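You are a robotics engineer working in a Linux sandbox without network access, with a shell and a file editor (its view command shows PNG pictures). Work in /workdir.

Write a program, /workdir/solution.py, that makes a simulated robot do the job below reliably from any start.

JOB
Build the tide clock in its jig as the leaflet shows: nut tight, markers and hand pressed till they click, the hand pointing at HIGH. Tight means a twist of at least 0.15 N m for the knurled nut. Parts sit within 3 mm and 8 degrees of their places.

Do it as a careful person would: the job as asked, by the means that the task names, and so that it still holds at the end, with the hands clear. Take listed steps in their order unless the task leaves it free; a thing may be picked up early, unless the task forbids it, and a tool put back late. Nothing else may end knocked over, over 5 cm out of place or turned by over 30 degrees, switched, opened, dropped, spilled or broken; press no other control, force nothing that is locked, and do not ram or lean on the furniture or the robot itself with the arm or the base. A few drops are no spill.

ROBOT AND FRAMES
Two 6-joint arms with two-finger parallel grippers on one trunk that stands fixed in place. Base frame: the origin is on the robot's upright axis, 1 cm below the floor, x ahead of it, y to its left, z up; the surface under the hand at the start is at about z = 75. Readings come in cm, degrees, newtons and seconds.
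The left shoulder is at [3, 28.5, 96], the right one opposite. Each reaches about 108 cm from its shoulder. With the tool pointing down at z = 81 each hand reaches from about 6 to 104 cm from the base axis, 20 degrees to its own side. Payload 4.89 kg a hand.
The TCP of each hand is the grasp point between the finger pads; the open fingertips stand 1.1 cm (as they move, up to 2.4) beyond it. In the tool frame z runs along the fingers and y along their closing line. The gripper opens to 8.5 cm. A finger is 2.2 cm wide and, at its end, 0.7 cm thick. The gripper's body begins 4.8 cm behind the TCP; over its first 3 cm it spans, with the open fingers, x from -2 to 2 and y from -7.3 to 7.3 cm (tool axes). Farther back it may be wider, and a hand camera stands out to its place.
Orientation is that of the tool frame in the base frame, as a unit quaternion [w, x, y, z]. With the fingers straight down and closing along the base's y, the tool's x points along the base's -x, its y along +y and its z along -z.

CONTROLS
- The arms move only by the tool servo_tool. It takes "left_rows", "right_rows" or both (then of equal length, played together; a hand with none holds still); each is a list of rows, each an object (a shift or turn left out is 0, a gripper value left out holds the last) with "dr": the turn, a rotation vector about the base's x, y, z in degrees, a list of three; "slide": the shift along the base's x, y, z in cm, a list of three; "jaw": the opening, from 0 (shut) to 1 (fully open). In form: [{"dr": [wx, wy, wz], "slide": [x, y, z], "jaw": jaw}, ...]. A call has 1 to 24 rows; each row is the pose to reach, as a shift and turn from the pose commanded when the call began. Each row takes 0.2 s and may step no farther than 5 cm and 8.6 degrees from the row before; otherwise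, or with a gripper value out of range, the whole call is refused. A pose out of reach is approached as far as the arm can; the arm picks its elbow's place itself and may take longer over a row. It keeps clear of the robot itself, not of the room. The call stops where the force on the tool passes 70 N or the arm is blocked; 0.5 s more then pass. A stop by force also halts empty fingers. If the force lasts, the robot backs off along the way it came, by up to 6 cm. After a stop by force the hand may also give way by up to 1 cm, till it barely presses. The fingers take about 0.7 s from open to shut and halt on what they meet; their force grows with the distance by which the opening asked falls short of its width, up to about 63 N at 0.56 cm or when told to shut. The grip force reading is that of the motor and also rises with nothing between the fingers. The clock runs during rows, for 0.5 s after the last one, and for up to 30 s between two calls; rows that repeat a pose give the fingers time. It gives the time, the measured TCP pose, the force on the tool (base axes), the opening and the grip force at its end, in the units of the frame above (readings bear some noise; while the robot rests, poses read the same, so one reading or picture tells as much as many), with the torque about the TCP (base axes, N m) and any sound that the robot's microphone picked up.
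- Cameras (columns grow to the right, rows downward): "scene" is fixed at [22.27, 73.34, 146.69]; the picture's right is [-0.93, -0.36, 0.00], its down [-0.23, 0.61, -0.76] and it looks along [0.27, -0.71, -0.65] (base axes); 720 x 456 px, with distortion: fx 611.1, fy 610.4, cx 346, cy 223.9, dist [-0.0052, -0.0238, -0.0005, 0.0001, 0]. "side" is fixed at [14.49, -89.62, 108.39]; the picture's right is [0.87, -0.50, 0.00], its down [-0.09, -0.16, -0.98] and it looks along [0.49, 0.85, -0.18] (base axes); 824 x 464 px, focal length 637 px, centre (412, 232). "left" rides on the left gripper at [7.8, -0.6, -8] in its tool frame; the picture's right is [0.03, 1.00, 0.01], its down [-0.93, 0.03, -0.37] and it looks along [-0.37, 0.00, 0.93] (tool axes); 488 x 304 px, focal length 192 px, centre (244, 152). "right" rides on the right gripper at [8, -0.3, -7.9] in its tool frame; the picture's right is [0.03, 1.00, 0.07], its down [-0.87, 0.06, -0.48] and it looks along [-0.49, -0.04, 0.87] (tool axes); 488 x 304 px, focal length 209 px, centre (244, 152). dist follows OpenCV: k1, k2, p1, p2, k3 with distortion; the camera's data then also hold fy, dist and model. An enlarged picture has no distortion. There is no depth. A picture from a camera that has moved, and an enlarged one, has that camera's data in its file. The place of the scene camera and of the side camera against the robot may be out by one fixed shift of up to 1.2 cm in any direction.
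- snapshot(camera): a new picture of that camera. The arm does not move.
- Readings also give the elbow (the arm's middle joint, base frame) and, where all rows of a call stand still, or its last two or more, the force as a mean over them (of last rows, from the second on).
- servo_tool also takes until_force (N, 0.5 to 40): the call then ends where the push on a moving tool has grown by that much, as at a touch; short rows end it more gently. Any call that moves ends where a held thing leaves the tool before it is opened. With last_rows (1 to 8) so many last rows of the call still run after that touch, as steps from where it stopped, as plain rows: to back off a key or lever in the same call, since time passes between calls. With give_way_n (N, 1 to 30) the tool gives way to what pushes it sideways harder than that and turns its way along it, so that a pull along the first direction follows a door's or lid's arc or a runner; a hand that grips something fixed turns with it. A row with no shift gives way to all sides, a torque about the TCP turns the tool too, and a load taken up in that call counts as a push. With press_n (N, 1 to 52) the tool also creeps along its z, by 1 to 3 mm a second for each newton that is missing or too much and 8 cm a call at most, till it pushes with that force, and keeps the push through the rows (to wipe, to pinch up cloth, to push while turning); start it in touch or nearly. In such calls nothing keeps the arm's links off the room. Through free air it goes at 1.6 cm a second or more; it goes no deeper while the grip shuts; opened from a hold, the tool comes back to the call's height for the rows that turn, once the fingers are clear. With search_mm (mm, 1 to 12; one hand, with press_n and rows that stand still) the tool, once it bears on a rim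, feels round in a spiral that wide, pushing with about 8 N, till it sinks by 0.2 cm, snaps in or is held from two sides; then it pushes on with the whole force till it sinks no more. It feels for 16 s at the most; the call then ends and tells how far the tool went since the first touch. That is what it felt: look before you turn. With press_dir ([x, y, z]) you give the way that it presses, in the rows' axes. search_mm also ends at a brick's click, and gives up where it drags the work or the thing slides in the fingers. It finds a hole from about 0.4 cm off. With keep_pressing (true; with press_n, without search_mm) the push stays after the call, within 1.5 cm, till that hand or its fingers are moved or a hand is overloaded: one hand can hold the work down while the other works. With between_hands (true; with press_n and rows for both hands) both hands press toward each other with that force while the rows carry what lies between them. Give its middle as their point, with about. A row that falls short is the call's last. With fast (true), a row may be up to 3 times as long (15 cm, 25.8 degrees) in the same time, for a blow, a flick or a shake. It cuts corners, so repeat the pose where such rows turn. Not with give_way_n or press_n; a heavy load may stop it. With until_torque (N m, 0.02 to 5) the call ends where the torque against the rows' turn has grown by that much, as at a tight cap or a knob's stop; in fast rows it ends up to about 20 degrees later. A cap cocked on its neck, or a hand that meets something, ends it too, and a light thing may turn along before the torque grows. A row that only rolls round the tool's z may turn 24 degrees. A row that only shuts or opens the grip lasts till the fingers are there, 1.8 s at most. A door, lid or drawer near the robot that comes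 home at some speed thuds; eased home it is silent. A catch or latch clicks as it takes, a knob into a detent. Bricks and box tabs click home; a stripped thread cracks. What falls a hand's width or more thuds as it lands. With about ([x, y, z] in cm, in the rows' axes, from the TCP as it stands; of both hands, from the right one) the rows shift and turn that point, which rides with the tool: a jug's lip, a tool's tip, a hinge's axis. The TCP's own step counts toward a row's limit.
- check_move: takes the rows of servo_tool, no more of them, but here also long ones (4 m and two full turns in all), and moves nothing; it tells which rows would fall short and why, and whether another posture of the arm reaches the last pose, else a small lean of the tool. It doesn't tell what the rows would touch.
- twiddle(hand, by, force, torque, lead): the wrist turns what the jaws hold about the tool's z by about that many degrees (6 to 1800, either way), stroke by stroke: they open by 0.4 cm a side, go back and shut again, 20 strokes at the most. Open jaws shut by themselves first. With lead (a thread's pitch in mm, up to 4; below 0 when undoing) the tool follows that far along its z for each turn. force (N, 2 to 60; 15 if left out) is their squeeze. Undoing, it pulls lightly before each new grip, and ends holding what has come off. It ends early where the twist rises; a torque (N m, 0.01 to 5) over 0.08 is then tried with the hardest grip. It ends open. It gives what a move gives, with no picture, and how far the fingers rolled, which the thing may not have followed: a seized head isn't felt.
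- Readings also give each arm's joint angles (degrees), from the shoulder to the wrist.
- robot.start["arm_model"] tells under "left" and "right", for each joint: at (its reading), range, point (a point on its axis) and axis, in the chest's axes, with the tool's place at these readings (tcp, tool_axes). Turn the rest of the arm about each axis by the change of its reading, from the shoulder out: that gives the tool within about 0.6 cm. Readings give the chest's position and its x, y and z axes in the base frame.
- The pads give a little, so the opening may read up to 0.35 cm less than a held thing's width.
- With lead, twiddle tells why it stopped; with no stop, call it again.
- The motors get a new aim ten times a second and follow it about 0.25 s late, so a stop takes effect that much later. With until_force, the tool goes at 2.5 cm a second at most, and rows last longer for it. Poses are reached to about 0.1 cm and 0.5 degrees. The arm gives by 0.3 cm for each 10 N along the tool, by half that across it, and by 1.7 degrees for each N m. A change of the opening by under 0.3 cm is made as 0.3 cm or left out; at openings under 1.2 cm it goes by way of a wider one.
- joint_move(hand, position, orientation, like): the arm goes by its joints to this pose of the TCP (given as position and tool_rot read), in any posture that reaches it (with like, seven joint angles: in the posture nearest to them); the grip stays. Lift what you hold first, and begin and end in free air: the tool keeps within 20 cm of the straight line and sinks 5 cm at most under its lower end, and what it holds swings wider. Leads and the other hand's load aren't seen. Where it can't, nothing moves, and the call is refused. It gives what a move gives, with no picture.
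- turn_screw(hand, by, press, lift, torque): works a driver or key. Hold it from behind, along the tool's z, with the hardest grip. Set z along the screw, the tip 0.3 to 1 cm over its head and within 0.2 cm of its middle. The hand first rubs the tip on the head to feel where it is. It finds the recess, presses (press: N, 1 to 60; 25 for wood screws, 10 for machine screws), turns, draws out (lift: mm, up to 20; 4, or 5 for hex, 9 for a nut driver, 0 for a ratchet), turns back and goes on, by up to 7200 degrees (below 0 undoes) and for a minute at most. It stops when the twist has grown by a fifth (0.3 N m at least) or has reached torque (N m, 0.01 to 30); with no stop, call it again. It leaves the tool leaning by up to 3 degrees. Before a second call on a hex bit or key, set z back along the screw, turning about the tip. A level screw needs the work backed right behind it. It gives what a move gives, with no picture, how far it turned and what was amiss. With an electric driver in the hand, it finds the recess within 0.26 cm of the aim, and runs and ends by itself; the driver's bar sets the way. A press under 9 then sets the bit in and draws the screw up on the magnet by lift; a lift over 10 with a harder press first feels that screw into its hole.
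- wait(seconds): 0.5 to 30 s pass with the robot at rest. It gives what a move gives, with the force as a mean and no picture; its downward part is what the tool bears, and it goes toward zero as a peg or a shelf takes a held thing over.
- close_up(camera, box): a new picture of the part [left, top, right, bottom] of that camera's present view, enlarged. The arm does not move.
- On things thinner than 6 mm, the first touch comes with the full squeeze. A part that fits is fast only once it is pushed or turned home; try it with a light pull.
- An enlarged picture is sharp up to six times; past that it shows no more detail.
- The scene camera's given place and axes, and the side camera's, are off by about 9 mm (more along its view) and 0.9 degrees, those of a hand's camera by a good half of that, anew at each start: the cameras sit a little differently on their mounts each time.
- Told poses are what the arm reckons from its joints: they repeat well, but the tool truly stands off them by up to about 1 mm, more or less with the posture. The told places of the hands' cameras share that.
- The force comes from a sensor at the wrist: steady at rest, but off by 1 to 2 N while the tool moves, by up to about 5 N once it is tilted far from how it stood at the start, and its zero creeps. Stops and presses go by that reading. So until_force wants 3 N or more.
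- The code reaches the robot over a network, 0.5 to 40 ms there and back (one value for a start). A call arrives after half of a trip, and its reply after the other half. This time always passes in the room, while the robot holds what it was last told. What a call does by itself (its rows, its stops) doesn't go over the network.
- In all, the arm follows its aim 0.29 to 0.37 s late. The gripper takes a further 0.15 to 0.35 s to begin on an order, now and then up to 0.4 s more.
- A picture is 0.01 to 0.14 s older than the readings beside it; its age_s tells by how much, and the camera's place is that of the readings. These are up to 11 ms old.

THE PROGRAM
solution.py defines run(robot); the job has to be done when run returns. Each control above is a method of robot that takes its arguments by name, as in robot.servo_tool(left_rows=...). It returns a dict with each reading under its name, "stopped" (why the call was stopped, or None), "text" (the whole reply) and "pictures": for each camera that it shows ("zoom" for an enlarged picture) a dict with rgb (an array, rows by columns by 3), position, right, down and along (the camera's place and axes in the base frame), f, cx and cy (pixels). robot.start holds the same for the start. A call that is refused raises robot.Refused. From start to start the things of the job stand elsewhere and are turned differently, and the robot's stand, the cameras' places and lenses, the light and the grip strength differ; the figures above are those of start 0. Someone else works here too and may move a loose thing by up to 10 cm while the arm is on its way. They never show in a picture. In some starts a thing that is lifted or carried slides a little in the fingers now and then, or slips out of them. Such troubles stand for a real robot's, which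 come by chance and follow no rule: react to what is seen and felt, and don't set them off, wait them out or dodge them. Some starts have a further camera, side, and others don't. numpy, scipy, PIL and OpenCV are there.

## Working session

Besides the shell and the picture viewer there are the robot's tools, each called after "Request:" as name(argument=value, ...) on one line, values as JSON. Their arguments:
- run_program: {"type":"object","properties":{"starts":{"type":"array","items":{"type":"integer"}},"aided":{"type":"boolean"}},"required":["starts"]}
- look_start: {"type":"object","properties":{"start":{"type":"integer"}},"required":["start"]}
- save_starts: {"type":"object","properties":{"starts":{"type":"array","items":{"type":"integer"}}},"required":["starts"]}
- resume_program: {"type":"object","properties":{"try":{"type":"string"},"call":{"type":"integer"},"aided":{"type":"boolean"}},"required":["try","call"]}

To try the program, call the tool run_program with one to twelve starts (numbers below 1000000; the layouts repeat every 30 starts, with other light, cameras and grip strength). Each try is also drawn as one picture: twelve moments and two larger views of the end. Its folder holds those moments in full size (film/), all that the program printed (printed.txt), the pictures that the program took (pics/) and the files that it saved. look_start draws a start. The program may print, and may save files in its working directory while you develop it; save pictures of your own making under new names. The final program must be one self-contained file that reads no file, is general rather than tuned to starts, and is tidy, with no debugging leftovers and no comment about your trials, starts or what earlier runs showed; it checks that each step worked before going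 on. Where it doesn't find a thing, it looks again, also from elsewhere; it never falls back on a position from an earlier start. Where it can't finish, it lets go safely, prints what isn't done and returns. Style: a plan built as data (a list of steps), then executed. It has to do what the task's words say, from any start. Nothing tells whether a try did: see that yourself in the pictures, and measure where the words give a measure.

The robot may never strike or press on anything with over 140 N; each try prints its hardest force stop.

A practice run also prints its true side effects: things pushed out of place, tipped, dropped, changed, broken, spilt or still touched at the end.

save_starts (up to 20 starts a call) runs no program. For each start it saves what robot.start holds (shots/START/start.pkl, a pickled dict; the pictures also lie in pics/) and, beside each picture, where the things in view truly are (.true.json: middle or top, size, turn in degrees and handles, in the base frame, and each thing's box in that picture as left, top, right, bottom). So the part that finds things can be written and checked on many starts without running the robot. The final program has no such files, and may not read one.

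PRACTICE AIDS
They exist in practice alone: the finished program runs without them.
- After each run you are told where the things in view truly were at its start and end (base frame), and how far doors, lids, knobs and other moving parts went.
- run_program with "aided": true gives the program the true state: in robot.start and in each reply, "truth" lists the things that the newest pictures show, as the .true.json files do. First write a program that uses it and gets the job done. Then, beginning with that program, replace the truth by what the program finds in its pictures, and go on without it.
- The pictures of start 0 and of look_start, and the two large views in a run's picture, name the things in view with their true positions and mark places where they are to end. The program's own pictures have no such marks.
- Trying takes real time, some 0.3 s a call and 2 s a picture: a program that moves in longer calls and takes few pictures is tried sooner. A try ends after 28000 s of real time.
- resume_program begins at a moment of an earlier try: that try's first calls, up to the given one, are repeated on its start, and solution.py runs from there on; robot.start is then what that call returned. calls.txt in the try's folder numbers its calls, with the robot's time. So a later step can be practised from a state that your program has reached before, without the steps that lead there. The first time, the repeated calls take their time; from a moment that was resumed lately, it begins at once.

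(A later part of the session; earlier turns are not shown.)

```bash
cd /workdir && cat src/40_arm.py src/45_bench.py
```

```text
# ---------------------------------------------------------------- arms

UPPER_ARM, FOREARM, WRIST_SIDE, WRIST_LINK, HAND_LENGTH = 42.5, 39.2, 13.4, 10.0, 24.2
FULL_OPENING = 8.5


def fingertip(opening):
    """How far the fingertips stand beyond the TCP at this opening."""
    return np.sqrt(5.7 ** 2 - (opening / 2 - 0.55) ** 2) - 3.27


def pad_rim(opening):
    """The rim of a finger pad, with its rounded corners, midway between the fingers."""
    arc, tip = np.radians(np.linspace(0, 90, 16)), fingertip(opening)
    half = np.vstack([np.c_[np.linspace(0, 0.75, 16), np.full(16, tip)],
                      np.c_[0.75 + 0.35 * np.sin(arc), tip - 0.35 + 0.35 * np.cos(arc)],
                      np.c_[np.full(50, 1.1), np.linspace(tip - 0.35, tip - 3.0, 50)]])
    return np.insert(np.vstack([half, half * [-1, 1]]), 1, 0.0, axis=1)


def pinch(point, R, dip, width):
    """The pose at which the pads reach `dip` below a point and are centred on it at its level."""
    rim, ahead = pad_rim(width) @ R.T, np.cross(R[:, 1], Z)
    level = rim[:, 2].min() + dip
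    chord = rim[rim[:, 2] <= level + 1e-3] @ ahead
    return Pose(point - level * Z - ahead * (chord.min() + chord.max()) / 2, R)


class Arm:
    def __init__(self, rig, side):
        self.rig, self.side = rig, side
        self.sign = 1.0 if side == "left" else -1.0
        self.shoulder = np.array([6.0, 42.0 * self.sign, 96.0])
        self.mount, self.white, self.calibrated = np.zeros(6), np.zeros(2), False
        self.aim = self.pose
        self.held = self.dial = None
        view = View(rig.robot.snapshot(camera=side)["pictures"][side])
        self.bracket, self.focal, self.frame = self.pose.holding(view.told), view.f, view.size

    @property
    def pose(self):
        w, x, y, z = self.rig.state[self.side + "_tool_rot"]
        return Pose(self.rig.state[self.side + "_position"], Rotation.from_quat([x, y, z, w]).as_matrix())

    @property
    def force(self):
        return np.array(self.rig.state[self.side + "_force"], float)

    @property
    def torque(self):
        return np.array(self.rig.state[self.side + "_ft_torque"], float)

    @property
    def opening(self):
        return float(self.rig.state[self.side + "_width"])

    @property
    def camera(self):
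        """The hand camera in the tool's frame."""
        return self.bracket.carrying(Pose(self.mount[:3], turn(self.mount[3:])))

    def wrist(self, p, axis):
        """The wrist's middle, the normal of the arm's plane and the way the wrist link points."""
        middle = p - HAND_LENGTH * axis
        out = middle - self.shoulder
        lean = np.arcsin(min(1.0, WRIST_SIDE / max(norm(out[:2]), 1e-6)))
        pan = np.arctan2(out[1], out[0]) + self.sign * lean
        normal = np.array([-np.sin(pan), np.cos(pan), 0.0])
        return middle, normal, unit(np.cross(axis, normal))

    def roll(self, pose):
        link = self.wrist(pose.p, pose.axis)[2]
        return np.degrees(np.arctan2(link @ pose.R[:, 1], -link @ pose.R[:, 0]))

    def rolled(self, p, axis, roll):
        link = self.wrist(p, axis)[2]
        return Pose(p, np.array([-link, np.cross(link, axis), axis]).T @ turn(Z * roll))

    def reaches(self, pose):
        middle, normal, link = self.wrist(pose.p, pose.axis)
        out = middle - WRIST_LINK * link - self.shoulder
        ahead = out @ np.cross(normal, Z)
        return (ahead > 4.0 and 14.0 < np.hypot(ahead, out[2]) < UPPER_ARM + FOREARM - 1.0
                and norm((middle - self.shoulder)[:2]) > WRIST_SIDE + 4.0
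                and abs(self.roll(pose)) < 170.0 and abs(normal @ pose.axis) < 0.94)

    def spheres(self, pose, opening):
        """Middles and radii of balls that fill the hand, its camera and the wrist."""
        balls = hand_balls(round(opening, 1))
        middle, normal, link = self.wrist(pose.p, pose.axis)
        knuckle = middle - WRIST_LINK * link
        forearm = knuckle + self.sign * WRIST_SIDE * normal
        camera = pose.carrying(self.bracket).world(box((-1.2, 1.2), (-0.3, 0.3), (-1.5, -3.5)))
        wrist = [middle + pose.axis, middle - 2 * pose.axis, knuckle, knuckle - 2 * link, forearm]
        return (np.vstack([pose.world(balls[:, :3]), camera, wrist]),
                np.r_[balls[:, 3], np.full(len(camera), 2.3), np.full(len(wrist), 6.0)])

    def path(self, start, goal, stride=4.0, sweep=8.0):
        """Rows from one pose to another that keep the last joint within its range."""
        tilt = turn_between(np.eye(3), swing(start.axis, goal.axis))
        first, last = self.roll(start), self.roll(goal)
        count = max(1, int(np.ceil(norm(goal.p - start.p) / stride)))
        while True:
            poses = [self.rolled(start.p + t * (goal.p - start.p), turn(t * tilt) @ start.axis,
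                                 first + t * (last - first)) for t in np.arange(1, count + 1) / count]
            widest = max(norm(turn_between(a.R, b.R)) for a, b in zip([start] + poses, poses))
            if widest <= sweep:
                return poses
            if count > 150:
                raise Setback("no smooth path for the %s arm" % self.side)
            count = int(np.ceil(count * min(widest / sweep, 12.0)))

    def through(self, goals, stride=4.0, sweep=8.0):
        return [pose for a, b in zip((self.aim,) + goals, goals) for pose in self.path(a, b, stride, sweep)]

    def go(self, *goals, stride=4.0, sweep=8.0, opening=None, **options):
        poses = self.through(goals, stride, sweep)
        return self.rig.play({self: poses + poses[-1:]}, opening, **options)

    def shift(self, d, **options):
        return self.go(self.aim.shifted(d), **options)

    def set_jaws(self, opening):
        return self.rig.play({self: [self.aim]}, opening)

    def picture(self, around=None, size=0.0):
        """The whole view, or a close-up that is `size` cm high at the given point."""
        robot = self.rig.robot
        if around is None:
            picture = robot.snapshot(camera=self.side)["pictures"][self.side]
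        else:
            c = self.pose.carrying(self.camera).local(around)
            depth, whole = max(c[2], 3.0), self.frame
            half = whole / 2 * np.clip(self.focal * size / depth / whole[1], 1 / 6, 1)
            middle = np.clip(whole / 2 + self.focal * c[:2] / depth, half, whole - half)
            corners = [float(v) for v in np.r_[middle - half, middle + half]]
            picture = robot.close_up(camera=self.side, box=corners)["pictures"]["zoom"]
        view = View(picture, self.mount, self.white)
        hand = view.told.holder(self.bracket)
        for part in finger_boxes(self.opening):
            view.hide(hand.world(box(*part)), int(0.03 * view.f / 12) + 1)
        return view


def finger_boxes(opening):
    """The pads, their backs and the links of both fingers, as x, y and z ranges in the tool's frame."""
    tip, half = fingertip(opening), opening / 2
    parts = [((-1.1, 1.1), (half, half + 0.7), (tip - 3.8, tip)),
             ((-0.8, 0.8), (half + 0.7, half + 1.35), (tip - 3.8, tip - 0.55)),
             ((-1.5, 1.5), (half + 0.05, half + 3.3), (tip - 5.6, tip - 3.8)),
             ((-2.0, 2.0), (0.0, min(half + 6.3, 7.4)), (-9.0, tip - 5.6))]
    return [(xs, (side * ys[0], side * ys[1]), zs) for xs, ys, zs in parts for side in (1, -1)]


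@functools.lru_cache(maxsize=None)
def hand_balls(opening):
    """Rows of x, y, z and radius that fill the gripper, in the tool's frame."""
    balls = [[0.0, 0.0, z, 4.4] for z in np.arange(-9.0, -22.0, -3.0)]
    for ranges in finger_boxes(opening):
        radius = np.ptp(ranges, axis=1).min() / 2
        steps = [np.linspace(min(r) + radius, max(r) - radius, int(np.ptp(r) / radius - 0.5)) for r in ranges]
        balls += [[*point, radius] for point in itertools.product(*steps)]
    return np.array(balls)


class Rig:
    """The robot with its newest readings."""

    def __init__(self, robot):
        self.robot, self.state, self.clicks = robot, robot.start, 0
        self.left, self.right = Arm(self, "left"), Arm(self, "right")
        self.arms = (self.left, self.right)
        self.mishaps = (Setback, robot.Refused, ValueError, IndexError, cv2.error)

    def call(self, control, **arguments):
        self.state = getattr(self.robot, control)(**arguments)
        self.clicks += any(sound in str(self.state.get("heard")) for sound in ("snap", "click"))
        return self.state

    def can_follow(self, paths):
        """Whether the arms can run through their poses, keeping clear of the robot itself."""
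        orders = {arm.side + "_rows": rows(arm.aim, thinned(poses, 24)) for arm, poses in paths.items()}
        return "every row is in reach" in self.robot.check_move(**orders)["text"]

    def play(self, paths, opening=None, **options):
        """Runs the arms through their poses; returns whether they got to the end without a stop."""
        count = max(len(poses) for poses in paths.values())
        for begin in range(0, count, 22):
            orders = {}
            for arm, poses in paths.items():
                part = [poses[min(k, len(poses) - 1)] for k in range(begin, min(begin + 22, count))]
                orders[arm.side + "_rows"] = rows(arm.aim, part, opening)
                arm.aim = part[-1]
            reply = self.call("servo_tool", **orders, **options)
            if reply["stopped"] or "out of reach" in reply["text"]:
                for arm in paths:
                    arm.aim = arm.pose
                return False
        return True


def thinned(poses, count):
    return [poses[(k * len(poses) - 1) // count] for k in range(1, count + 1)]


def rows(start, poses, opening=None):
    """Poses as shifts and turns from a start; the turns run on past half a circle."""
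    found, last = [], np.zeros(3)
    for pose in poses:
        angle = turn_between(start.R, pose.R)
        last = min(angle, angle - 360 * unit(angle), key=lambda way: norm(way - last))
        found.append({"slide": (pose.p - start.p).tolist(), "dr": last.tolist()})
        if opening is not None:
            found[-1]["jaw"] = float(np.clip(opening / FULL_OPENING, 0, 1))
    return found


# ---------------------------------------------------------------- the bench and moving about on it

DETOURS = ((0, None), (0, 0), (0, 3), (0, 7), (8, 7), (0, 14), (16, 12), (8, 22), (24, 18))  # cm inward, cm upward


class Obstacles:
    """Convex bodies as prisms in their own frames; turned bodies count as cylinders."""

    def __init__(self, bodies):
        self.p = np.array([pose.world((body.min(0) + body.max(0)) / 2) for pose, body in bodies])
        self.R = np.array([pose.R for pose, _ in bodies])
        self.halves = np.array([pose.s * np.ptp(body, axis=0) / 2 for pose, body in bodies])[:, None]
        self.rounding = self.halves[..., 0] * np.array([[len(body) > 16] for _, body in bodies])

    def distance(self, points):
        q = np.abs((points - self.p[:, None]) @ self.R) - self.halves
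        x, y, z = q[..., 0] + self.rounding, q[..., 1] + self.rounding, q[..., 2]
        side = np.hypot(np.maximum(x, 0), np.maximum(y, 0)) + np.minimum(np.maximum(x, y), 0) - self.rounding
        return (np.hypot(np.maximum(side, 0), np.maximum(z, 0)) + np.minimum(np.maximum(side, z), 0)).min(0)

    def gaps(self, arm, pose, opening):
        """How far each piece of the arm stays off; the bulkier ones are given a wider berth."""
        points, radii = arm.spheres(pose, opening)
        return self.distance(points) - radii - 0.25 * np.maximum(radii - 0.35, 0)

    def room(self, arm, pose, opening):
        return self.gaps(arm, pose, opening).min()

    def crowding(self, arm, pose, opening):
        """How tight a pose is that is come to from above; infinite where it cannot be had."""
        if not (arm.reaches(pose) and arm.reaches(pose.shifted(4 * Z))):
            return np.inf
        gaps = self.gaps(arm, pose.shifted(0.25 * Z), opening)
        return np.exp(-2 * gaps).sum() if gaps.min() > 0.1 else np.inf

    def top(self, point):
        """The height of the highest surface below a point."""
        heights = point[2] - np.arange(0, 12, 0.01)
        inside = self.distance(np.c_[np.tile(point[:2], (len(heights), 1)), heights]) <= 0
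        return heights[inside.argmax()]


class Bench:
    """The robot and all that it has found out about its workplace."""

    def __init__(self, robot):
        self.rig = Rig(robot)
        self.left, self.right = self.rig.arms
        self.table, self.scale = TOLD_TABLE, 1.0
        self.dial = self.pedestal = self.jig = self.rack = self.leaflet = self.scrap_tray = None
        self.parts, self.spots = [], []
        self.arm, self.last_seen, self.bad_grasps = self.left, None, []

    def seat(self, place):
        """The pose of a part at a place on the dial, or with no place in the jig's pocket."""
        return self.jig if place is None else Pose(self.dial.world(place), self.dial.R, self.scale)

    def floors(self):
        """The level things on which a part may lie, as far as they are known."""
        things = [(Pose(Z * self.table), TOP), (self.pedestal, PEDESTAL), (self.dial, DIAL_BODY),
                  (self.jig, JIG_BOARD), (self.rack, RACK_BLOCK), (self.rack, TRAY)]
        return [(pose, body) for pose, body in things if pose]

    def furniture(self):
        room = self.jig and Pose(self.jig.p, self.jig.R)
        easel = room and room.carrying(Pose(NEIGHBOURS_EASEL, turn(-LEAFLET_LEAN * Y)))
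        things = [(self.jig, JIG_FITTINGS), (room, KEEP_OUT), (self.rack, PEG), (self.leaflet, [EASEL]),
                  (easel, [EASEL]), (Pose(np.zeros(3)), [TRUNK])]
        return (self.floors() + [(pose, body) for pose, bodies in things if pose for body in bodies]
                + [self.scrap_tray] * bool(self.scrap_tray))

    def obstacles(self, without=None):
        """All that stands fast: the furniture, the parts that are known and those seated in the rack."""
        bodies = [(part.pose, body) for part in self.parts for body in BODIES[part.kind]
                  if part is not without and part.grip is None]
        bodies += [(spot.seat.pose, BODIES[spot.seat.kind][0]) for spot in self.spots if spot.seat]
        return Obstacles(bodies + [(pose, body) for pose, body in self.furniture() if body is not without])

    def litter(self):
        """The loose things, which would give way to a touch."""
        spots = [spot for spot in self.spots if spot.strength > 0.3 and not spot.seat and not spot.vain_looks]
        return Obstacles([(Pose(np.zeros(3)), TRUNK)] + [(Pose(spot.p), LUMP) for spot in spots])

    def route(self, arm, goal, opening):
        """The corners of the ways to a goal that are clear and within reach, the roomy and low ones first."""
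        fields, start = (self.obstacles(), self.litter()), arm.aim
        load = arm.held.grip.world(np.vstack(BODIES[arm.held.kind])) if arm.held else np.zeros((1, 3))

        def room(pose):
            return min(min(field.room(arm, pose, opening), field.distance(pose.world(load)).min()) for field in fields)

        ends = [(end, room(end)) for end in (start, goal)]

        def berth(pose):
            """The room at a pose, which counts as ample where it grows on the way from a tight end."""
            spare = room(pose) if arm.reaches(pose) else -np.inf
            needed = min(given - 0.2 * abs(given) - 0.05 + 0.15 * norm(pose.p - end.p)
                         + 0.02 * norm(turn_between(pose.R, end.R)) for end, given in ends)
            return np.inf if spare > needed else spare

        inward, narrow = unit((arm.shoulder + [35, -15 * arm.sign, 0] - (start.p + goal.p) / 2) * [1, 1, 0]), []
        for pull, rise in DETOURS:
            corners = [start, goal]
            if rise is not None:
                top = max(start.p[2], goal.p[2]) + rise
                corners[1:1] = [Pose(np.r_[pose.p[:2], top] + pull * inward, pose.R) for pose in corners]
            way = [pose for a, b in zip(corners, corners[1:]) for pose in arm.path(a, b, 1.5)]
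            berths = list(itertools.takewhile(lambda spare: spare > 0.4, map(berth, way)))
            if len(berths) == len(way) and min(berths) > 1.5:
                yield tuple(corners[1:])
            elif len(berths) == len(way):
                narrow.append((min(berths), tuple(corners[1:])))
        yield from (corners for _, corners in sorted(narrow, key=lambda entry: -entry[0]))

    def hover(self, arm, poses, height, opening=None):
        """Brings the tool to this height over the first of the poses that it can get to, and returns that pose."""
        for pose in itertools.islice(poses, 12):
            goal = pose.shifted(height * Z)
            for corners in itertools.islice(self.route(arm, goal, max(arm.opening, opening or 0.0)), 4):
                if self.rig.can_follow({arm: arm.through(corners + (pose,))}):
                    if not arm.go(*corners, opening=opening) or norm(arm.pose.p - goal.p) > 0.6:
                        arm.aim = arm.pose
                        raise Setback("the %s arm was stopped on its way" % arm.side)
                    arm.aim = arm.aim.towards(arm.pose, 0.3)
                    return pose
        raise NoWay("no clear way for the %s arm" % arm.side)

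    def travel(self, arm, goal, opening=None):
        self.hover(arm, [goal], 0.0, opening)

    def park(self, arm):
        rest = Pose([40.0, 70.0 * arm.sign, 114.0], tool(30 * arm.sign))
        if norm(arm.pose.p - rest.p) > 2.0:
            self.travel(arm, rest)

    def look(self, arm, point, distance, size, side=Z, yaw=None, shun=None):
        """A close-up of a point from about this distance, as nearly from the given side as may be.

        The hand turns as little as it can, or else to about `yaw`; `shun` is a side to keep away from.
        """
        obstacles, stations = self.obstacles(), []
        sight = turn(-17 * Y) @ Z
        for spin, pitch, farther in itertools.product(range(-180, 180, 20), range(-43, 48, 10), (0, 8)):
            R = tool(spin, pitch)
            pose = Pose(point - R @ (arm.camera.p + (distance + farther) * sight), R)
            if arm.reaches(pose):
                cost = angle_between(-R @ sight, side) + abs(pitch) / 5 + 2 * farther
                cost += abs(arm.roll(pose) - arm.roll(arm.aim)) / 20 if yaw is None else abs(wrap(spin - yaw)) / 2
                cost += 0 if shun is None else 4 * max(0.0, 28 - angle_between(-R @ sight, shun))
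                stations.append((cost, pose))
        clear = (pose for _, pose in sorted(stations, key=lambda s: s[0])
                 if obstacles.room(arm, pose, FULL_OPENING) > 1.0)
        self.hover(arm, clear, 0.0, FULL_OPENING)
        return arm.picture(point, size)

    def touch(self, arm, point, part=None):
        """Sets the shut fingers on what lies at about this point; returns the height of its top."""
        obstacles = self.obstacles(part)
        clear = (pose for pose in fingertip_poses(arm, point) if obstacles.room(arm, pose.shifted(0.6 * Z), 0.0) > 0.5)
        pose = self.hover(arm, clear, 2.2, 0.0)
        if arm.go(pose.shifted(-0.8 * Z), stride=0.2, until_force=4):
            raise Setback("nothing was felt where something should be")
        return arm.pose.world(pad_rim(0.0))[:, 2].min()


def fingertip_poses(arm, point):
    """Poses within reach that set the shut fingers on a point, the most upright and nearest first."""
    poses = [(abs(pitch), pinch(point, tool(yaw, pitch), 0.0, 0.0))
             for pitch in (0, -10, 10, -20, 20, -30, 30) for yaw in range(-180, 180, 15)]
    poses.sort(key=lambda entry: entry[0] + abs(arm.roll(entry[1]) - arm.roll(arm.aim)) / 40)
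    return (pose for _, pose in poses if arm.reaches(pose.shifted(-2 * Z)) and arm.reaches(pose.shifted(4 * Z)))
```

```bash
cd /workdir && cat src/50_survey.py
```

```text
# ---------------------------------------------------------------- taking stock

OUTLOOKS = ((56, 27), (78, 30), (40, 30), (58, -5), (58, 50), (58, -35))
CALIBRATION = ((32, 0, 0), (22, 70, 30), (22, -70, 30), (15, 0, 12))  # distance, hand's yaw, slant of the view
PATCHES = ((-12, -20), (10, -24), (0, -42), (-14, 18), (8, 18), (0, 0))  # of the bench, from the jig


def find_dial(bench, arm):
    """Looks over the bench for the dial; returns the first sighting of its holes."""
    for x, y in OUTLOOKS:
        view = bench.look(arm, np.array([x, y, bench.table + 4.0]), 54, 44, Z - 0.2 * X, 0.0)
        for height in (4.7, 1.2):
            dial = spot_dial([view], bench.table + height)
            if dial:
                near = arm.picture(dial.p, 28)
                dial, sureness = orient_dial([near], spot_dial([near], dial.p[2]) or dial)
                sightings = sight_dial(near, dial)
                note("dial", dial, sureness, len(sightings))
                if sureness > 0.05 and sightings:
                    nearer = bench.scale / dial.s if arm.calibrated else 1.0
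                    bench.dial = Pose(near.camera.p + nearer * (dial.p - near.camera.p), dial.R, nearer * dial.s)
                    return sightings
    raise Setback("the dial was not found")


def sight_dial(view, dial):
    """The holes that a picture shows, with their pixels."""
    rough, _ = snap(view, dial, dial_outline, 1.6, "darkness")
    pose, share = fit([view], rough, dial_outline, (1, 1, 3, 2, 2, 3, 0), (5, 3, 2, 2), "darkness")
    uv = view.project(pose.world(DIAL_HOLES))
    shown = view.shows(uv)
    return [(view, DIAL_HOLES[shown], uv[shown])] if share > 0.5 and shown.sum() > 6 else []


def calibrate(bench, arm, sightings):
    """Finds how the camera sits on the hand, and the dial's pose and size, from views far and near."""
    for distance, yaw, slant in CALIBRATION:
        yaw += heading(bench.dial.p - arm.shoulder) / 2
        view = bench.look(arm, bench.dial.p, distance, 20, turn(Z * yaw) @ turn(-slant * Y) @ Z, yaw)
        sightings = sightings + sight_dial(view, bench.dial)
        if sightings:
            bench.dial, _ = solve_mount(sightings, bench.dial)
    if len(sightings) < 4:
        raise Setback("the %s camera lost sight of the dial" % arm.side)
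    bench.dial, unrest = solve_mount(sightings, bench.dial, feel_dial(bench, arm))
    views = [sighting[0] for sighting in sightings]
    bench.dial, sureness = orient_dial(views, bench.dial)
    arm.white += np.median([tint_at(view, bench.dial.world(ring(5.8))) for view in views], 0)
    note("calibrated", arm.side, len(sightings), arm.mount, bench.dial, unrest, sureness, arm.white)
    if unrest > 0.2:
        raise Setback("the %s camera's views of the dial do not agree" % arm.side)
    bench.dial = arm.dial = Pose(bench.dial.p, turn(Z * bench.dial.yaw), bench.dial.s)
    bench.scale, arm.calibrated = bench.dial.s, True


def feel_dial(bench, arm):
    point = bench.dial.p + 3.4 * unit((arm.shoulder - bench.dial.p) * [1, 1, 0])
    point[2] = bench.touch(arm, point)
    arm.shift(4 * Z)
    return point


def spot_jig(bench, arm):
    """The rough pose of the jig, which is told from other boards by its pocket and screws."""
    top, scale = bench.table + JIG_THICK, bench.dial.s
    for step in ((0, -22), (0, 22), (-20, -10), (20, -10)):
        view = bench.look(arm, np.r_[bench.dial.p[:2] + step, top], 54, 44, Z - 0.2 * X, 0.0)
        for board in spot_slabs(view, top, [JIG_HALF * scale] * 2, True):
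            jig, share = locate([view], quarter_turns(Pose(board.p, board.R, scale)), jig_outline, 2.5)
            note("jig?", jig, share)
            if share > 0.65:
                return min(quarter_turns(jig), key=lambda pose: abs(pose.yaw))
    raise Setback("the jig was not found")


def from_two_sides(bench, arm, point, distance, size, spread=0.4):
    """Two views of a point, from either side of the arm's way to it."""
    ahead = unit((point - arm.shoulder) * [1, 1, 0])
    above, aside = Z - 0.2 * ahead, spread * np.cross(Z, ahead)
    first = bench.look(arm, point, distance, size, above + aside)
    return [first, bench.look(arm, point, distance, size, above - aside, shun=first.camera.p - point)]


def find_jig(bench, arm):
    views = from_two_sides(bench, arm, bench.jig.p, 30, 30)
    jig, share = locate(views, quarter_turns(bench.jig), jig_outline, 3.0)
    note("jig", jig, share)
    if share < 0.7:
        raise Setback("the jig could not be measured")
    bench.jig, bench.table = jig, jig.p[2] - JIG_THICK * jig.s


def behind_jig(bench):
    """Where an easel would stand if it were set close behind the jig."""
    foot = bench.jig.world([JIG_HALF + 1.5, 0, -JIG_THICK])
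    return Pose(foot, bench.jig.R @ turn(-LEAFLET_LEAN * Y))


def find_leaflet(bench, arm):
    guess = behind_jig(bench).shifted(bench.jig.R @ (2.5 * X))
    views = [bench.look(arm, guess.world([13, 0, 0]), 45, 40, bench.jig.R @ [-0.8, side, 0.8]) for side in (0.3, -0.3)]
    fits = []
    for yaw in (0, -4, 4):
        rough, _ = snap(views[0], Pose(guess.p, turn(Z * yaw) @ guess.R), leaflet_outline, 7.0, "darkness")
        fits.append(fit(views, rough, leaflet_outline, (3, 3, 0.2, 1, 1, 6, 0.02), (12, 6, 3, 2), "darkness"))
    pose, share = max(fits, key=lambda found: found[1])
    note("leaflet", bench.jig.holding(pose), share)
    if share < 0.4:
        raise Setback("the leaflet was not found")
    bench.leaflet = pose


def read_leaflet(bench, arm):
    """The marker steps in their order, each a list of (hour, colour)."""
    view = bench.look(arm, bench.leaflet.world(PLAN_MIDDLE), 36, 10, bench.jig.R @ [-0.8, 0.1, 0.9])
    sheet, _ = snap(view, bench.leaflet, plan_outline, 1.2, "darkness")
    sheet, share = fit([view], sheet, plan_outline, (0.5, 0.5, 0.5, 1, 1, 1, 0), (4, 2), "darkness")
    paper = tint_at(view, sheet.world(PLAN_MIDDLE + box((-2, 0, 2), (-4.4, 4.4), (0,))))
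    shades = [tint_at(view, sheet.world(PLAN_MIDDLE + dot + ring(0.08, 0, 8))) - paper
              for dot in HOURS * PLAN_RING / DIAL_RING]
    colours = [marker_colour(shade) for shade in shades]
    view = bench.look(arm, bench.leaflet.world(np.mean(ICONS, (0, 1))), 38, 24, bench.jig.R @ [-0.8, 0.0, 0.8])
    if not view.shows(view.project(bench.leaflet.world(np.vstack(ICONS)))).all():
        raise Setback("the leaflet is partly hidden")
    icons = [{marker_colour(tint_at(view, bench.leaflet.world(icon + ring(0.2, 0, 8))) - paper) for icon in panel}
             for panel in ICONS]
    note("leaflet reads", share, colours, icons, np.array(shades).ravel())
    step_of = {colour: next((k for k, panel in enumerate(icons) if colour in panel), None) for colour in colours}
    if share < 0.6 or None in step_of.values() or sorted(map(colours.count, step_of)) != [1, 1, 2, 4, 4]:
        raise Setback("the leaflet could not be read")
    return [[(hour, colour) for hour, colour in enumerate(colours) if step_of[colour] == k] for k in range(len(icons))]


def take_stock(bench):
    """Finds the dial, the jig and the leaflet, and returns the leaflet's marker steps."""
    arm = bench.left
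    for each in bench.rig.arms:
        each.shift(Z * max(0.0, 112.0 - each.pose.p[2]))
    bench.park(bench.right)
    sightings = find_dial(bench, arm)
    bench.pedestal = bench.dial
    bench.jig = spot_jig(bench, arm)
    bench.leaflet = behind_jig(bench)
    calibrate(bench, arm, sightings)
    bench.pedestal = bench.dial
    find_jig(bench, arm)
    find_leaflet(bench, arm)
    return read_leaflet(bench, arm)


def use(bench, arm):
    """Lets one arm work alone, by its own measure of the dial."""
    bench.park(bench.left if arm is bench.right else bench.right)
    bench.arm = arm
    if not arm.calibrated:
        calibrate(bench, arm, sight_dial(bench.look(arm, bench.dial.p, 48, 24, Z - 0.2 * X), bench.dial))
    elif not arm.dial:
        measure_dial(bench, arm)
    bench.dial = arm.dial


def measure_dial(bench, arm):
    pose, share = fit_dial_face(from_two_sides(bench, arm, bench.dial.p, 22, 21), bench.dial)
    note("dial measured", arm.side, pose, share)
    if share < 0.5:
        raise Setback("the dial is not where it was")
    bench.dial = arm.dial = pose if pose.tilt > 0.7 else Pose(pose.p, turn(Z * pose.yaw), pose.s)


def patches(bench, arm, near):
    """Views of the bench with their middles, patch by patch outward from a point, from above and then aslant."""
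    points = [np.r_[(bench.jig.p + bench.jig.R @ [x, y, 0])[:2], bench.table + 1.0] for x, y in PATCHES]
    points.sort(key=lambda point: norm(point - near))
    for slant in ([-0.1, 0, 1], [-0.4, -0.45, 1], [-0.3, 0.45, 1]):
        for point in points:
            try:
                yield bench.look(arm, point, 36, 32, bench.jig.R @ slant, bench.jig.yaw), point
            except NoWay:
                continue


def find_movement(bench, arm):
    bench.parts = [part for part in bench.parts if part.kind != "movement"]
    for view, _ in patches(bench, arm, bench.jig.world([-15, 15, 0])):
        for slab in spot_slabs(view, bench.table + 1.2, [CASE_HALF * bench.scale + 0.1] * 2, False):
            foot = slab.p + Z * (JIG_THICK * bench.scale * (np.abs(bench.jig.local(slab.p)).max() < JIG_HALF) - 1.2)
            views = from_two_sides(bench, arm, foot + 1.5 * Z, 22, 13)
            pose, share = locate(views, quarter_turns(Pose(foot, slab.R, bench.scale)), movement_outline, 1.2, "hues")
            note("movement", pose, share)
            if share > 0.6:
                bench.parts.append(Part("movement", pose))
                return bench.parts[-1]
    raise Setback("the movement was not found")


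def find_rack(bench, arm):
    scale, top = bench.scale, bench.table + RACK_THICK * bench.scale
    middle = (RACK_DEEP + TRAY_END) / 2
    for x, y in ((-2, -24), (-12, -24), (-12, 0)):
        view = bench.look(arm, bench.jig.world([x, y, 0]), 38, 36, Z - 0.1 * X, bench.jig.yaw)
        view.hide(bench.jig.world(np.vstack([JIG_BOARD, *JIG_FITTINGS])))
        for board in spot_slabs(view, top - 0.4, scale * np.array([RACK_DEEP - middle, RACK_WIDE]), True):
            guesses = [Pose(pose.world([-middle, 0, 0.4]), pose.R, scale) for pose in quarter_turns(board)]
            rack, share = locate(from_two_sides(bench, arm, board.p, 28, 28), guesses, rack_outline, 2.5)
            note("rack", rack, share, rack.p[2] - top)
            if share > 0.75:
                bench.rack = rack
                return
    raise Setback("the rack was not found")


def note_spots(bench, view, middle):
    """Brings the list of small things up to date for all that a view shows."""
    known = [(bench.leaflet, SHEET)] + [bench.scrap_tray] * bool(bench.scrap_tray)
    known += [(part.pose, body) for part in bench.parts for body in BODIES[part.kind]
              if body is not CASE and body is not HANGER]
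    seats = [Part("marker", Pose(bench.rack.world(hole), None, bench.scale)) for hole in RACK_HOLES]
    seats.append(Part("washer", Pose(bench.rack.world(WASHER_POST), None, bench.scale)))
    ground, fresh = Obstacles(bench.floors()), []
    for spot in spots_in(view, middle, 30):
        uv = view.project(spot.p)
        x, y, _ = bench.jig.holding(Pose(spot.p)).p
        if any(depth_in(view, *thing, uv) > 0 for thing in known) or not (-32 < x < 34 and -56 < y < 42):
            continue
        seat = min(seats, key=lambda seat: norm(view.on_plane(uv, seat.middle) - seat.middle))
        if norm(view.on_plane(uv, seat.middle) - seat.middle) < 0.7:
            if not any(other.seat is seat for other in fresh) and stands_there(view, seat):
                seat.colour = head_colour(view, seat.pose) if seat.kind == "marker" else None
                spot.p, spot.seat, spot.name = seat.middle, seat, seat.name
            else:
                spot.vain_looks = 1
        if not spot.seat:
            spot.p = view.on_plane(uv, Z * (ground.top(spot.p + 8 * Z) + 0.8))
            spot.vain_looks = max(old.vain_looks for old in bench.spots + [spot] if same_spot(spot, old, 0.7))
        fresh.append(spot)
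    bench.spots = fresh + [old for old in bench.spots if not view.shows(view.project(old.p + ring(2.0, 0, 8))).all()
                           and all(norm((old.p - new.p)[:2]) > 1.3 for new in fresh)]


def stands_there(view, part, least=0.6):
    """Whether a picture shows at least this share of the part's outline at its pose."""
    outline = head_outline if part.kind == "marker" else None
    reach = max(3, round(0.2 * view.pixels_per_cm(part.pose.p)))
    pose, share = fit_part([view], part.kind, part.pose, (0.1, 0.1, 0, 0, 0, 0, 0), (reach, 3, 2), outline)
    note("stands", part.name, pose.p - part.pose.p, share)
    return share > least and norm(pose.p - part.pose.p) < 0.35


def seek(bench, arm, name):
    """Finds a loose part by name, looking over more and more of the bench and at ever less likely spots."""
    near, bench.last_seen = bench.rack.p if bench.last_seen is None else bench.last_seen, None
    for count, patch in enumerate(itertools.chain([None], patches(bench, arm, near))):
        if patch:
            note_spots(bench, *patch)
        for _ in range(3):
            spot = min(bench.spots, key=lambda spot: spot.doubt(name), default=None)
            if not spot or spot.doubt(name) > 1.1 + 0.08 * count:
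                break
            part = spot.seat or examine(bench, arm, spot)
            if not part:
                spot.name, spot.vain_looks = None, spot.vain_looks + 2
                continue
            body = Obstacles([(part.pose, body) for body in BODIES[part.kind]])
            bench.spots = [other for other in bench.spots if body.distance(other.p[None])[0] > 0.7]
            if part.name == name:
                bench.parts.append(part)
                return part
            bench.spots.append(Spot(part.middle, np.array(TINTS[part.name]), 1.0, part.name))
    raise Setback("no %s was found" % name)


def examine(bench, arm, spot):
    """The loose part that a spot turns out to be, or None."""
    try:
        views = from_two_sides(bench, arm, spot.p, 19, 12 if unlikeness(spot.tint, "hand") < 1.3 else 7, 0.35)
    except NoWay:
        return None
    part = make_out(views, spot, bench.scale)
    return part if part and all(norm(part.middle - other.middle) > 0.6 for other in bench.parts) else None


def look_over_parts(bench):
    use(bench, bench.right)
    find_rack(bench, bench.right)
    views = list(itertools.islice(patches(bench, bench.right, bench.jig.world([0, -50, 0])), 3))
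    bench.scrap_tray = spot_scrap_tray(views[0][0], bench.table)
    note("scrap", bench.scrap_tray and (bench.jig.holding(bench.scrap_tray[0]), np.ptp(bench.scrap_tray[1], axis=0)))
    for view, point in views:
        note_spots(bench, view, point)
```

```bash
cd /workdir && cat src/60_handle.py
```

```text
# ---------------------------------------------------------------- taking parts and putting them down

Handling = collections.namedtuple("Handling", [
    "level",    # the height on the part at which it is gripped
    "dip",      # how far the pads reach below that
    "width",
    "entry",    # the height over its seat at which it may first touch
    "enough"])  # and that from which it finds its seat by itself
HANDLING = {"movement": Handling(1.2, 0.42, 2 * CASE_HALF, POCKET_HEIGHT, 0.3),
            "washer": Handling(0.09, 0.3, 2 * WASHER_RADIUS, 2.07, 0.65),
            "nut": Handling(0.42, 0.25, 2 * NUT_RADIUS, 1.17, 0.3),
            "marker": Handling(0.5, 0.3, 2 * HEAD_RADIUS, STEM_LENGTH, 0.68),
            "hand": Handling(0.75, 0.42, 2 * HUB_RADIUS, 0.84, 0.5)}
SLIGHT_PITCHES, STEEP_PITCHES = (0, -15, 15, -30, 30), (-38, -44, 45, 52, 60)
PROBES = np.vstack([np.zeros(3), ring(0.22, 0, 6), ring(0.45, 0, 10)])

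Grasp = collections.namedtuple("Grasp", "cost arm pose opening square onward", defaults=[None])


def square_pinches(part, floor):
    """Tool poses that close squarely across a part's axis, with the width that they meet."""
    level, dip, width = HANDLING[part.kind][:3]
    point, tilt = part.pose.world(Z * level), part.pose.tilt
    dip = min(dip if tilt < 30 else 0.72, point[2] - floor + 0.08)
    if 30 < tilt < 150:
        yaws = heading(part.pose.axis) + np.array([0, 180])
    else:
        yaws = part.pose.yaw + np.arange(0, 360, 90 if part.kind == "movement" else 15)
    for yaw, pitch in itertools.product(yaws, SLIGHT_PITCHES + (STEEP_PITCHES if tilt > 30 else ())):
        pose = pinch(point, tool(yaw, pitch), dip, width)
        if tilt > 30 and pitch:
            # The pads' leading corner will be their lowest once the part is turned: hold it back.
            ahead = unit(pose.axis * [1, 1, 0])
            pose = pose.shifted(ahead * min(0.0, 0.82 - ((pose.world(pad_rim(width)) - point) @ ahead).max()))
        yield pose, width * part.pose.s


def makeshift_pinches(part, floor):
    """Tool poses that close on a part's body from any side, to get it out of a corner."""
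    body = part.pose.world(np.vstack(BODIES[part.kind][:1 + (part.kind == "marker")])) - part.middle
    dip = min(0.38, part.middle[2] - floor + 0.08)
    for yaw, pitch, slide in itertools.product(range(0, 360, 15), SLIGHT_PITCHES + (45,), (0, -0.7, 0.7)):
        R = tool(heading(part.pose.axis) + yaw, pitch)
        span = body @ R[:, 1]
        point = part.middle + R[:, 1] * (span.max() + span.min()) / 2 + slide * np.cross(R[:, 1], Z)
        yield pinch(point, R, dip, np.ptp(span)), np.ptp(span)


def grasps(bench, part, pinches=square_pinches):
    """The ways to take a part, the easiest first."""
    obstacles, litter, found = bench.obstacles(part), bench.litter(), []
    floor = Obstacles(bench.floors()).top(part.middle + 0.3 * Z)
    for (pose, width), arm in itertools.product(pinches(part, floor), bench.rig.arms):
        for play in (1.1, 0.6):
            opening = min(width + play, FULL_OPENING)
            cost = obstacles.crowding(arm, pose, opening)
            if cost < np.inf:
                cost += (25 * max(0.0, 0.3 - litter.room(arm, pose, opening)) - 10 * play + abs(arm.roll(pose)) / 60
                         + (part.pose.tilt < 30) * angle_between(pose.axis, -Z) + 60 * (arm is not bench.arm)
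                         + sum(30 for bad in bench.bad_grasps
                               if norm(bad.p - pose.p) < 1.0 and norm(turn_between(bad.R, pose.R)) < 20))
                found.append(Grasp(cost, arm, pose, opening, pinches is square_pinches))
                break
    return sorted(found, key=lambda grasp: grasp.cost)


def interim_grasps(bench, part):
    """Grasps to lay a part down anew with: square ones that can turn it over, and then those on its ends."""
    yield from sorted(grasps(bench, part),
                      key=lambda way: way.cost + 2 * max(90, angle_between(way.pose.axis, -part.pose.axis)))[:4]
    yield from sorted(grasps(bench, part, makeshift_pinches),
                      key=lambda way: way.cost - 60 * (way.pose.R[:, 1] @ part.pose.axis) ** 2 - way.pose.tilt / 3)[:8]


def pad_clearance(bench, part, pose):
    """How much higher than at its seat a part has to stay for the pads to clear the dial."""
    if part.kind == "movement":
        return -np.inf
    return bench.dial.p[2] + 0.08 - pose.world(pad_rim(HANDLING[part.kind].width))[:, 2].min()


def spins(bench, arm, part, grip, seat):
    """The costs and turns about its seat's axis with which a part, so gripped, can be set in, the easiest first."""
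    handling, obstacles, found = HANDLING[part.kind], bench.obstacles(part), []
    lift = max(0.0, pad_clearance(bench, part, seat.holder(grip)))
    if lift < handling.enough and angle_between(grip.axis, -Z) < (4 if part.kind == "nut" else 64):
        for spin in (0,) if part.kind in ("movement", "hand") else range(0, 360, 15):
            pose = seat.spun(spin).holder(grip).shifted(lift * Z)
            found.append((obstacles.crowding(arm, pose, handling.width + 0.9) + abs(arm.roll(pose)) / 60, spin))
    return sorted(entry for entry in found if entry[0] < np.inf)


def direct_grasps(bench, part, seat):
    """A few grasps with which a part can be set straight into its seat, the easiest first."""
    options = ((grasp, spins(bench, grasp.arm, part, grasp.pose.holding(part.pose), seat))
               for grasp in grasps(bench, part))
    fitting = (grasp._replace(cost=grasp.cost + turns[0][0] + 20 / len(turns),
                              onward=seat.spun(turns[0][1]).holder(grasp.pose.holding(part.pose)))
               for grasp, turns in options if turns)
    return sorted(itertools.islice(fitting, 6), key=lambda grasp: grasp.cost)


def approach(bench, part, ways):
    """Brings a hand over a part for the first of these grasps that it can get to; returns that grasp, or None."""
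    for grasp in ways:
        arm = grasp.arm
        use(bench, arm)
        if grasp.onward and not bench.rig.can_follow({arm: arm.through((grasp.onward.shifted(10 * Z), grasp.onward))}):
            continue
        try:
            bench.hover(arm, [grasp.pose], 5.0 if part.kind == "movement" else 3.0, grasp.opening)
            return grasp
        except NoWay:
            continue
    return None


def take(bench, part, grasp):
    """Grips and lifts the part over which the hand stands."""
    arm, pose = grasp.arm, grasp.pose
    note("take", part.name, part.pose, arm.side, pose, grasp.cost, grasp.opening, grasp.square)
    if angle_between(arm.pose.carrying(arm.camera).p - part.middle, Z) < 45:
        view = arm.picture(part.middle, 4 + 1.6 * HANDLING[part.kind].width)
        if not stands_there(view, part, 0.4):
            raise Setback("the %s is no longer where it was" % part.name)
    bench.bad_grasps.append(pose)
    if not arm.go(pose, stride=0.25, until_force=4):
        if arm.pose.p[2] > pose.p[2] + 0.3:
            raise Setback("the fingers met something beside the %s" % part.name)
        arm.shift(0.08 * Z)
    width = HANDLING[part.kind].width * bench.scale
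    arm.set_jaws(width - 0.5)
    note("gripped", arm.opening, width)
    if not -0.35 < arm.opening - width < (0.2 if grasp.square else FULL_OPENING):
        raise Setback("the %s was not gripped" % part.name)
    grip = arm.pose.holding(part.pose)
    if grasp.square:
        across = max(grip.R.T[:2], key=lambda side: abs(side[1])) if part.kind == "movement" else None
        R = swing(grip.axis, grip.axis * [1, 0, 1]) if across is None else swing(across, across * Y)
        grip = grip.turned_about(MIDDLES[part.kind], R @ grip.R).shifted(-Y * grip.world(MIDDLES[part.kind]))
    arm.held, part.grip = part, grip
    carry(bench.rig, {arm: grip}, arm.aim.carrying(grip).shifted(3.2 * Z), stride=0.5)
    bench.bad_grasps.pop()


def glide(start, goals, stride):
    """Evenly spaced poses from a start through the goals."""
    poses = []
    for a, b in zip((start,) + goals, goals):
        count = int(max(norm(b.p - a.p) / stride, norm(turn_between(a.R, b.R)) / 4)) + 1
        poses += [a.towards(b, (k + 1) / count) for k in range(count)]
    return poses


def carry(rig, grips, *goals, stride=0.2):
    """Moves a thing that one or two hands hold; returns the force that acts on them together."""
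    arm, grip = next(iter(grips.items()))
    poses = glide(arm.aim.carrying(grip), goals, stride) + [goals[-1]]
    if not rig.play({arm: [pose.holder(grip) for pose in poses] for arm, grip in grips.items()}):
        raise Setback("a part was lost or stopped while it was carried")
    return sum(arm.force for arm in grips)


def regauge(bench, arm, seat):
    """Measures in one picture how the part sits between the fingers and where its seat is, which it returns."""
    part = arm.held
    part.pose = arm.pose.carrying(part.grip)
    view = arm.picture(part.middle - Z, {"movement": 13, "hand": 12}.get(part.kind, 8))
    spin = 5 * (part.kind in ("hand", "movement"))
    pose, share = fit_part([view], part.kind, part.pose, (0.2, 0.2, 0.2, 0, 0, spin, 0.2), (8, 4, 2, 2))
    free, share2 = fit_part([view], part.kind, part.pose, (0.2, 0.2, 0.2, 10, 10, 10, 0.2), (12, 8, 4, 2, 2))
    note("regauge", part.name, (pose.p - part.pose.p) @ arm.pose.R, pose.s / part.pose.s, share, (free.p - part.pose.p) @ arm.pose.R, turn_between(part.pose.R, free.R) @ arm.pose.R, share2)
    if share > 0.5:
        part.grip = arm.pose.holding(Pose(pose.world(MIDDLES[part.kind]) - part.pose.s * pose.R @ MIDDLES[part.kind],
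                                          pose.R, part.pose.s))
    for body in BODIES[part.kind]:
        view.hide(pose.world(body))
    if part.kind != "movement":
        dial, share = fit([view], bench.dial, dial_outline, (0.03, 0.03, 0.01, 0, 0, 0, 0), (6, 3, 2), "darkness")
        note("   seat", dial.p - bench.dial.p, share)
        if share > 0.5:
            return seat.shifted(dial.p - bench.dial.p)
    return seat


def feel_in(rig, grips, seat, entry, enough, lowest):
    """Lowers a carried thing onto its seat, giving way sideways and trying round about where it stands on a rim."""
    arm, grip = next(iter(grips.items()))
    for probe in PROBES:
        goal, height, push, stalls = seat.shifted(probe), entry, np.zeros(3), 0
        unloaded = carry(rig, grips, goal.shifted((entry + 0.35) * Z))
        while height > lowest if push[2] < 7 else norm(push[:2]) > 1.5 and stalls < 3:
            if push[2] < 7:
                height = max(lowest, height - 0.35)
            else:
                stalls += 1
            if norm(push[:2]) > 1.5:
                goal = goal.shifted(np.clip(push * [1, 1, 0] / 50, -0.1, 0.1))
            push = carry(rig, grips, goal.shifted(height * Z)) - unloaded
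        left = arm.pose.carrying(grip).p[2] - seat.p[2]
        note("felt", probe, goal.p - seat.p, left, height, push)
        if left < enough:
            return True
        carry(rig, grips, goal.shifted((entry + 0.6) * Z), stride=0.5)
    return False


def let_go(arm):
    part = arm.held
    part.pose = arm.pose.carrying(part.grip)
    arm.go(Pose(np.r_[arm.aim.p[:2], max(arm.aim.p[2], arm.pose.p[2])], arm.aim.R))
    arm.set_jaws(arm.opening + 0.9)
    arm.held = part.grip = None
    arm.shift((5.0 if part.kind == "movement" else 3.2) * Z, stride=0.8)


def free_places(bench, arm):
    """Clear places on the bench, the roomiest and handiest first."""
    ground = Pose(np.r_[bench.jig.p[:2], bench.table], bench.jig.R)
    places = ground.world(box(range(-18, 14, 2), range(-44, 32, 2), (0,)))
    room = np.min([field.distance(places + Z) for field in (bench.obstacles(TOP), bench.litter())], 0)
    stretch = norm((places - arm.shoulder - [46, -22 * arm.sign, 0])[:, :2], axis=1)
    chosen = []
    for k in np.argsort(0.08 * stretch - np.minimum(room, 7.0)):
        if room[k] > 3.0 and all(norm(places[k] - other) > 7 for other in chosen):
            chosen.append(places[k])
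    return chosen


def resting_poses(bench, arm):
    """Tool poses that lay the held part down at a clear place: a marker on its side, all else upright."""
    part, obstacles = arm.held, bench.obstacles()
    body = np.vstack([part.grip.world(np.vstack(BODIES[part.kind])), pad_rim(arm.opening)])
    tilt = 86.0 if part.kind == "marker" else 0.0
    pitch = min(range(-38, 61, 2), key=lambda pitch: abs(angle_between(tool(0, pitch) @ part.grip.axis, Z) - tilt)
                + abs(pitch) / 5)
    for place in free_places(bench, arm):
        poses = [Pose(np.r_[(place - R @ part.grip.p)[:2], bench.table - (body @ R[2]).min()], R)
                 for R in (tool(yaw, pitch) for yaw in range(0, 360, 30))]
        costs = [obstacles.crowding(arm, pose, arm.opening + 0.9) + abs(arm.roll(pose)) / 60 for pose in poses]
        yield from (poses[k] for k in np.argsort(costs) if costs[k] < np.inf)


def lay_down(bench, arm, seat=None):
    """Puts the held part on the bench, if possible so that it can be taken to the given seat from there."""
    part = arm.held
    poses, scores = list(itertools.islice(resting_poses(bench, arm), 48)), []
    for pose in poses * bool(seat):
        ways = direct_grasps(bench, Part(part.kind, pose.carrying(part.grip)), seat)
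        scores.append((sum(1.0 if way.arm is arm else 0.2 for way in ways), pose))
        if scores[-1][0] >= 3:
            break
    pose = bench.hover(arm, [pose for _, pose in sorted(scores, key=lambda entry: -entry[0])[:3]] + poses, 2.5)
    note("lay down", part.name, pose.carrying(part.grip))
    arm.go(pose.shifted(-0.6 * Z), stride=0.25, until_force=4)
    let_go(arm)
    forget(bench, part)


def forget(bench, part):
    """Keeps of a loose part only about where it should be."""
    bench.parts.remove(part)
    bench.last_seen = part.middle
    if part.name in TINTS:
        level = Obstacles(bench.floors()).top(part.middle + Z) + 0.7
        bench.spots.append(Spot(np.r_[part.middle[:2], level], np.array(TINTS[part.name]), 9.0, part.name))


def fetch(bench, name, place):
    """Takes up a part so that it can go to its place; lays it down anew where that needs another grip."""
    for _ in range(4):
        part = find_movement(bench, bench.arm) if name == "movement" else seek(bench, bench.arm, name)
        direct = approach(bench, part, direct_grasps(bench, part, bench.seat(place)))
        grasp = direct or approach(bench, part, interim_grasps(bench, part))
        if not grasp:
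            raise Setback("there is no room to grip the %s" % name)
        take(bench, part, grasp)
        if direct:
            return part
        lay_down(bench, bench.arm, bench.seat(place))
    raise Setback("no grip was found with which the %s can be fitted" % name)


def bring(bench, name, place):
    """Fetches a part and lowers it onto its seat; it is still held afterwards."""
    part = fetch(bench, name, place)
    arm, handling = bench.arm, HANDLING[part.kind]
    for _ in range(2):
        seat = bench.seat(place)
        poses = [seat.spun(spin).holder(part.grip) for _, spin in spins(bench, arm, part, part.grip, seat)]
        seat = bench.hover(arm, poses, handling.entry + 2.2).carrying(part.grip)
        note("bring", name, seat.holder(part.grip))
        seat = regauge(bench, arm, seat)
        pose = seat.holder(part.grip)
        arm.go(pose.shifted((handling.entry + 0.9) * Z), stride=0.25)
        arm.aim = arm.aim.towards(arm.pose, 0.6)
        lowest = max(-0.25, pad_clearance(bench, part, pose))
        if feel_in(bench.rig, {arm: part.grip}, seat, handling.entry, handling.enough, lowest):
            return part
    raise Setback("the %s did not go into its place" % name)
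```

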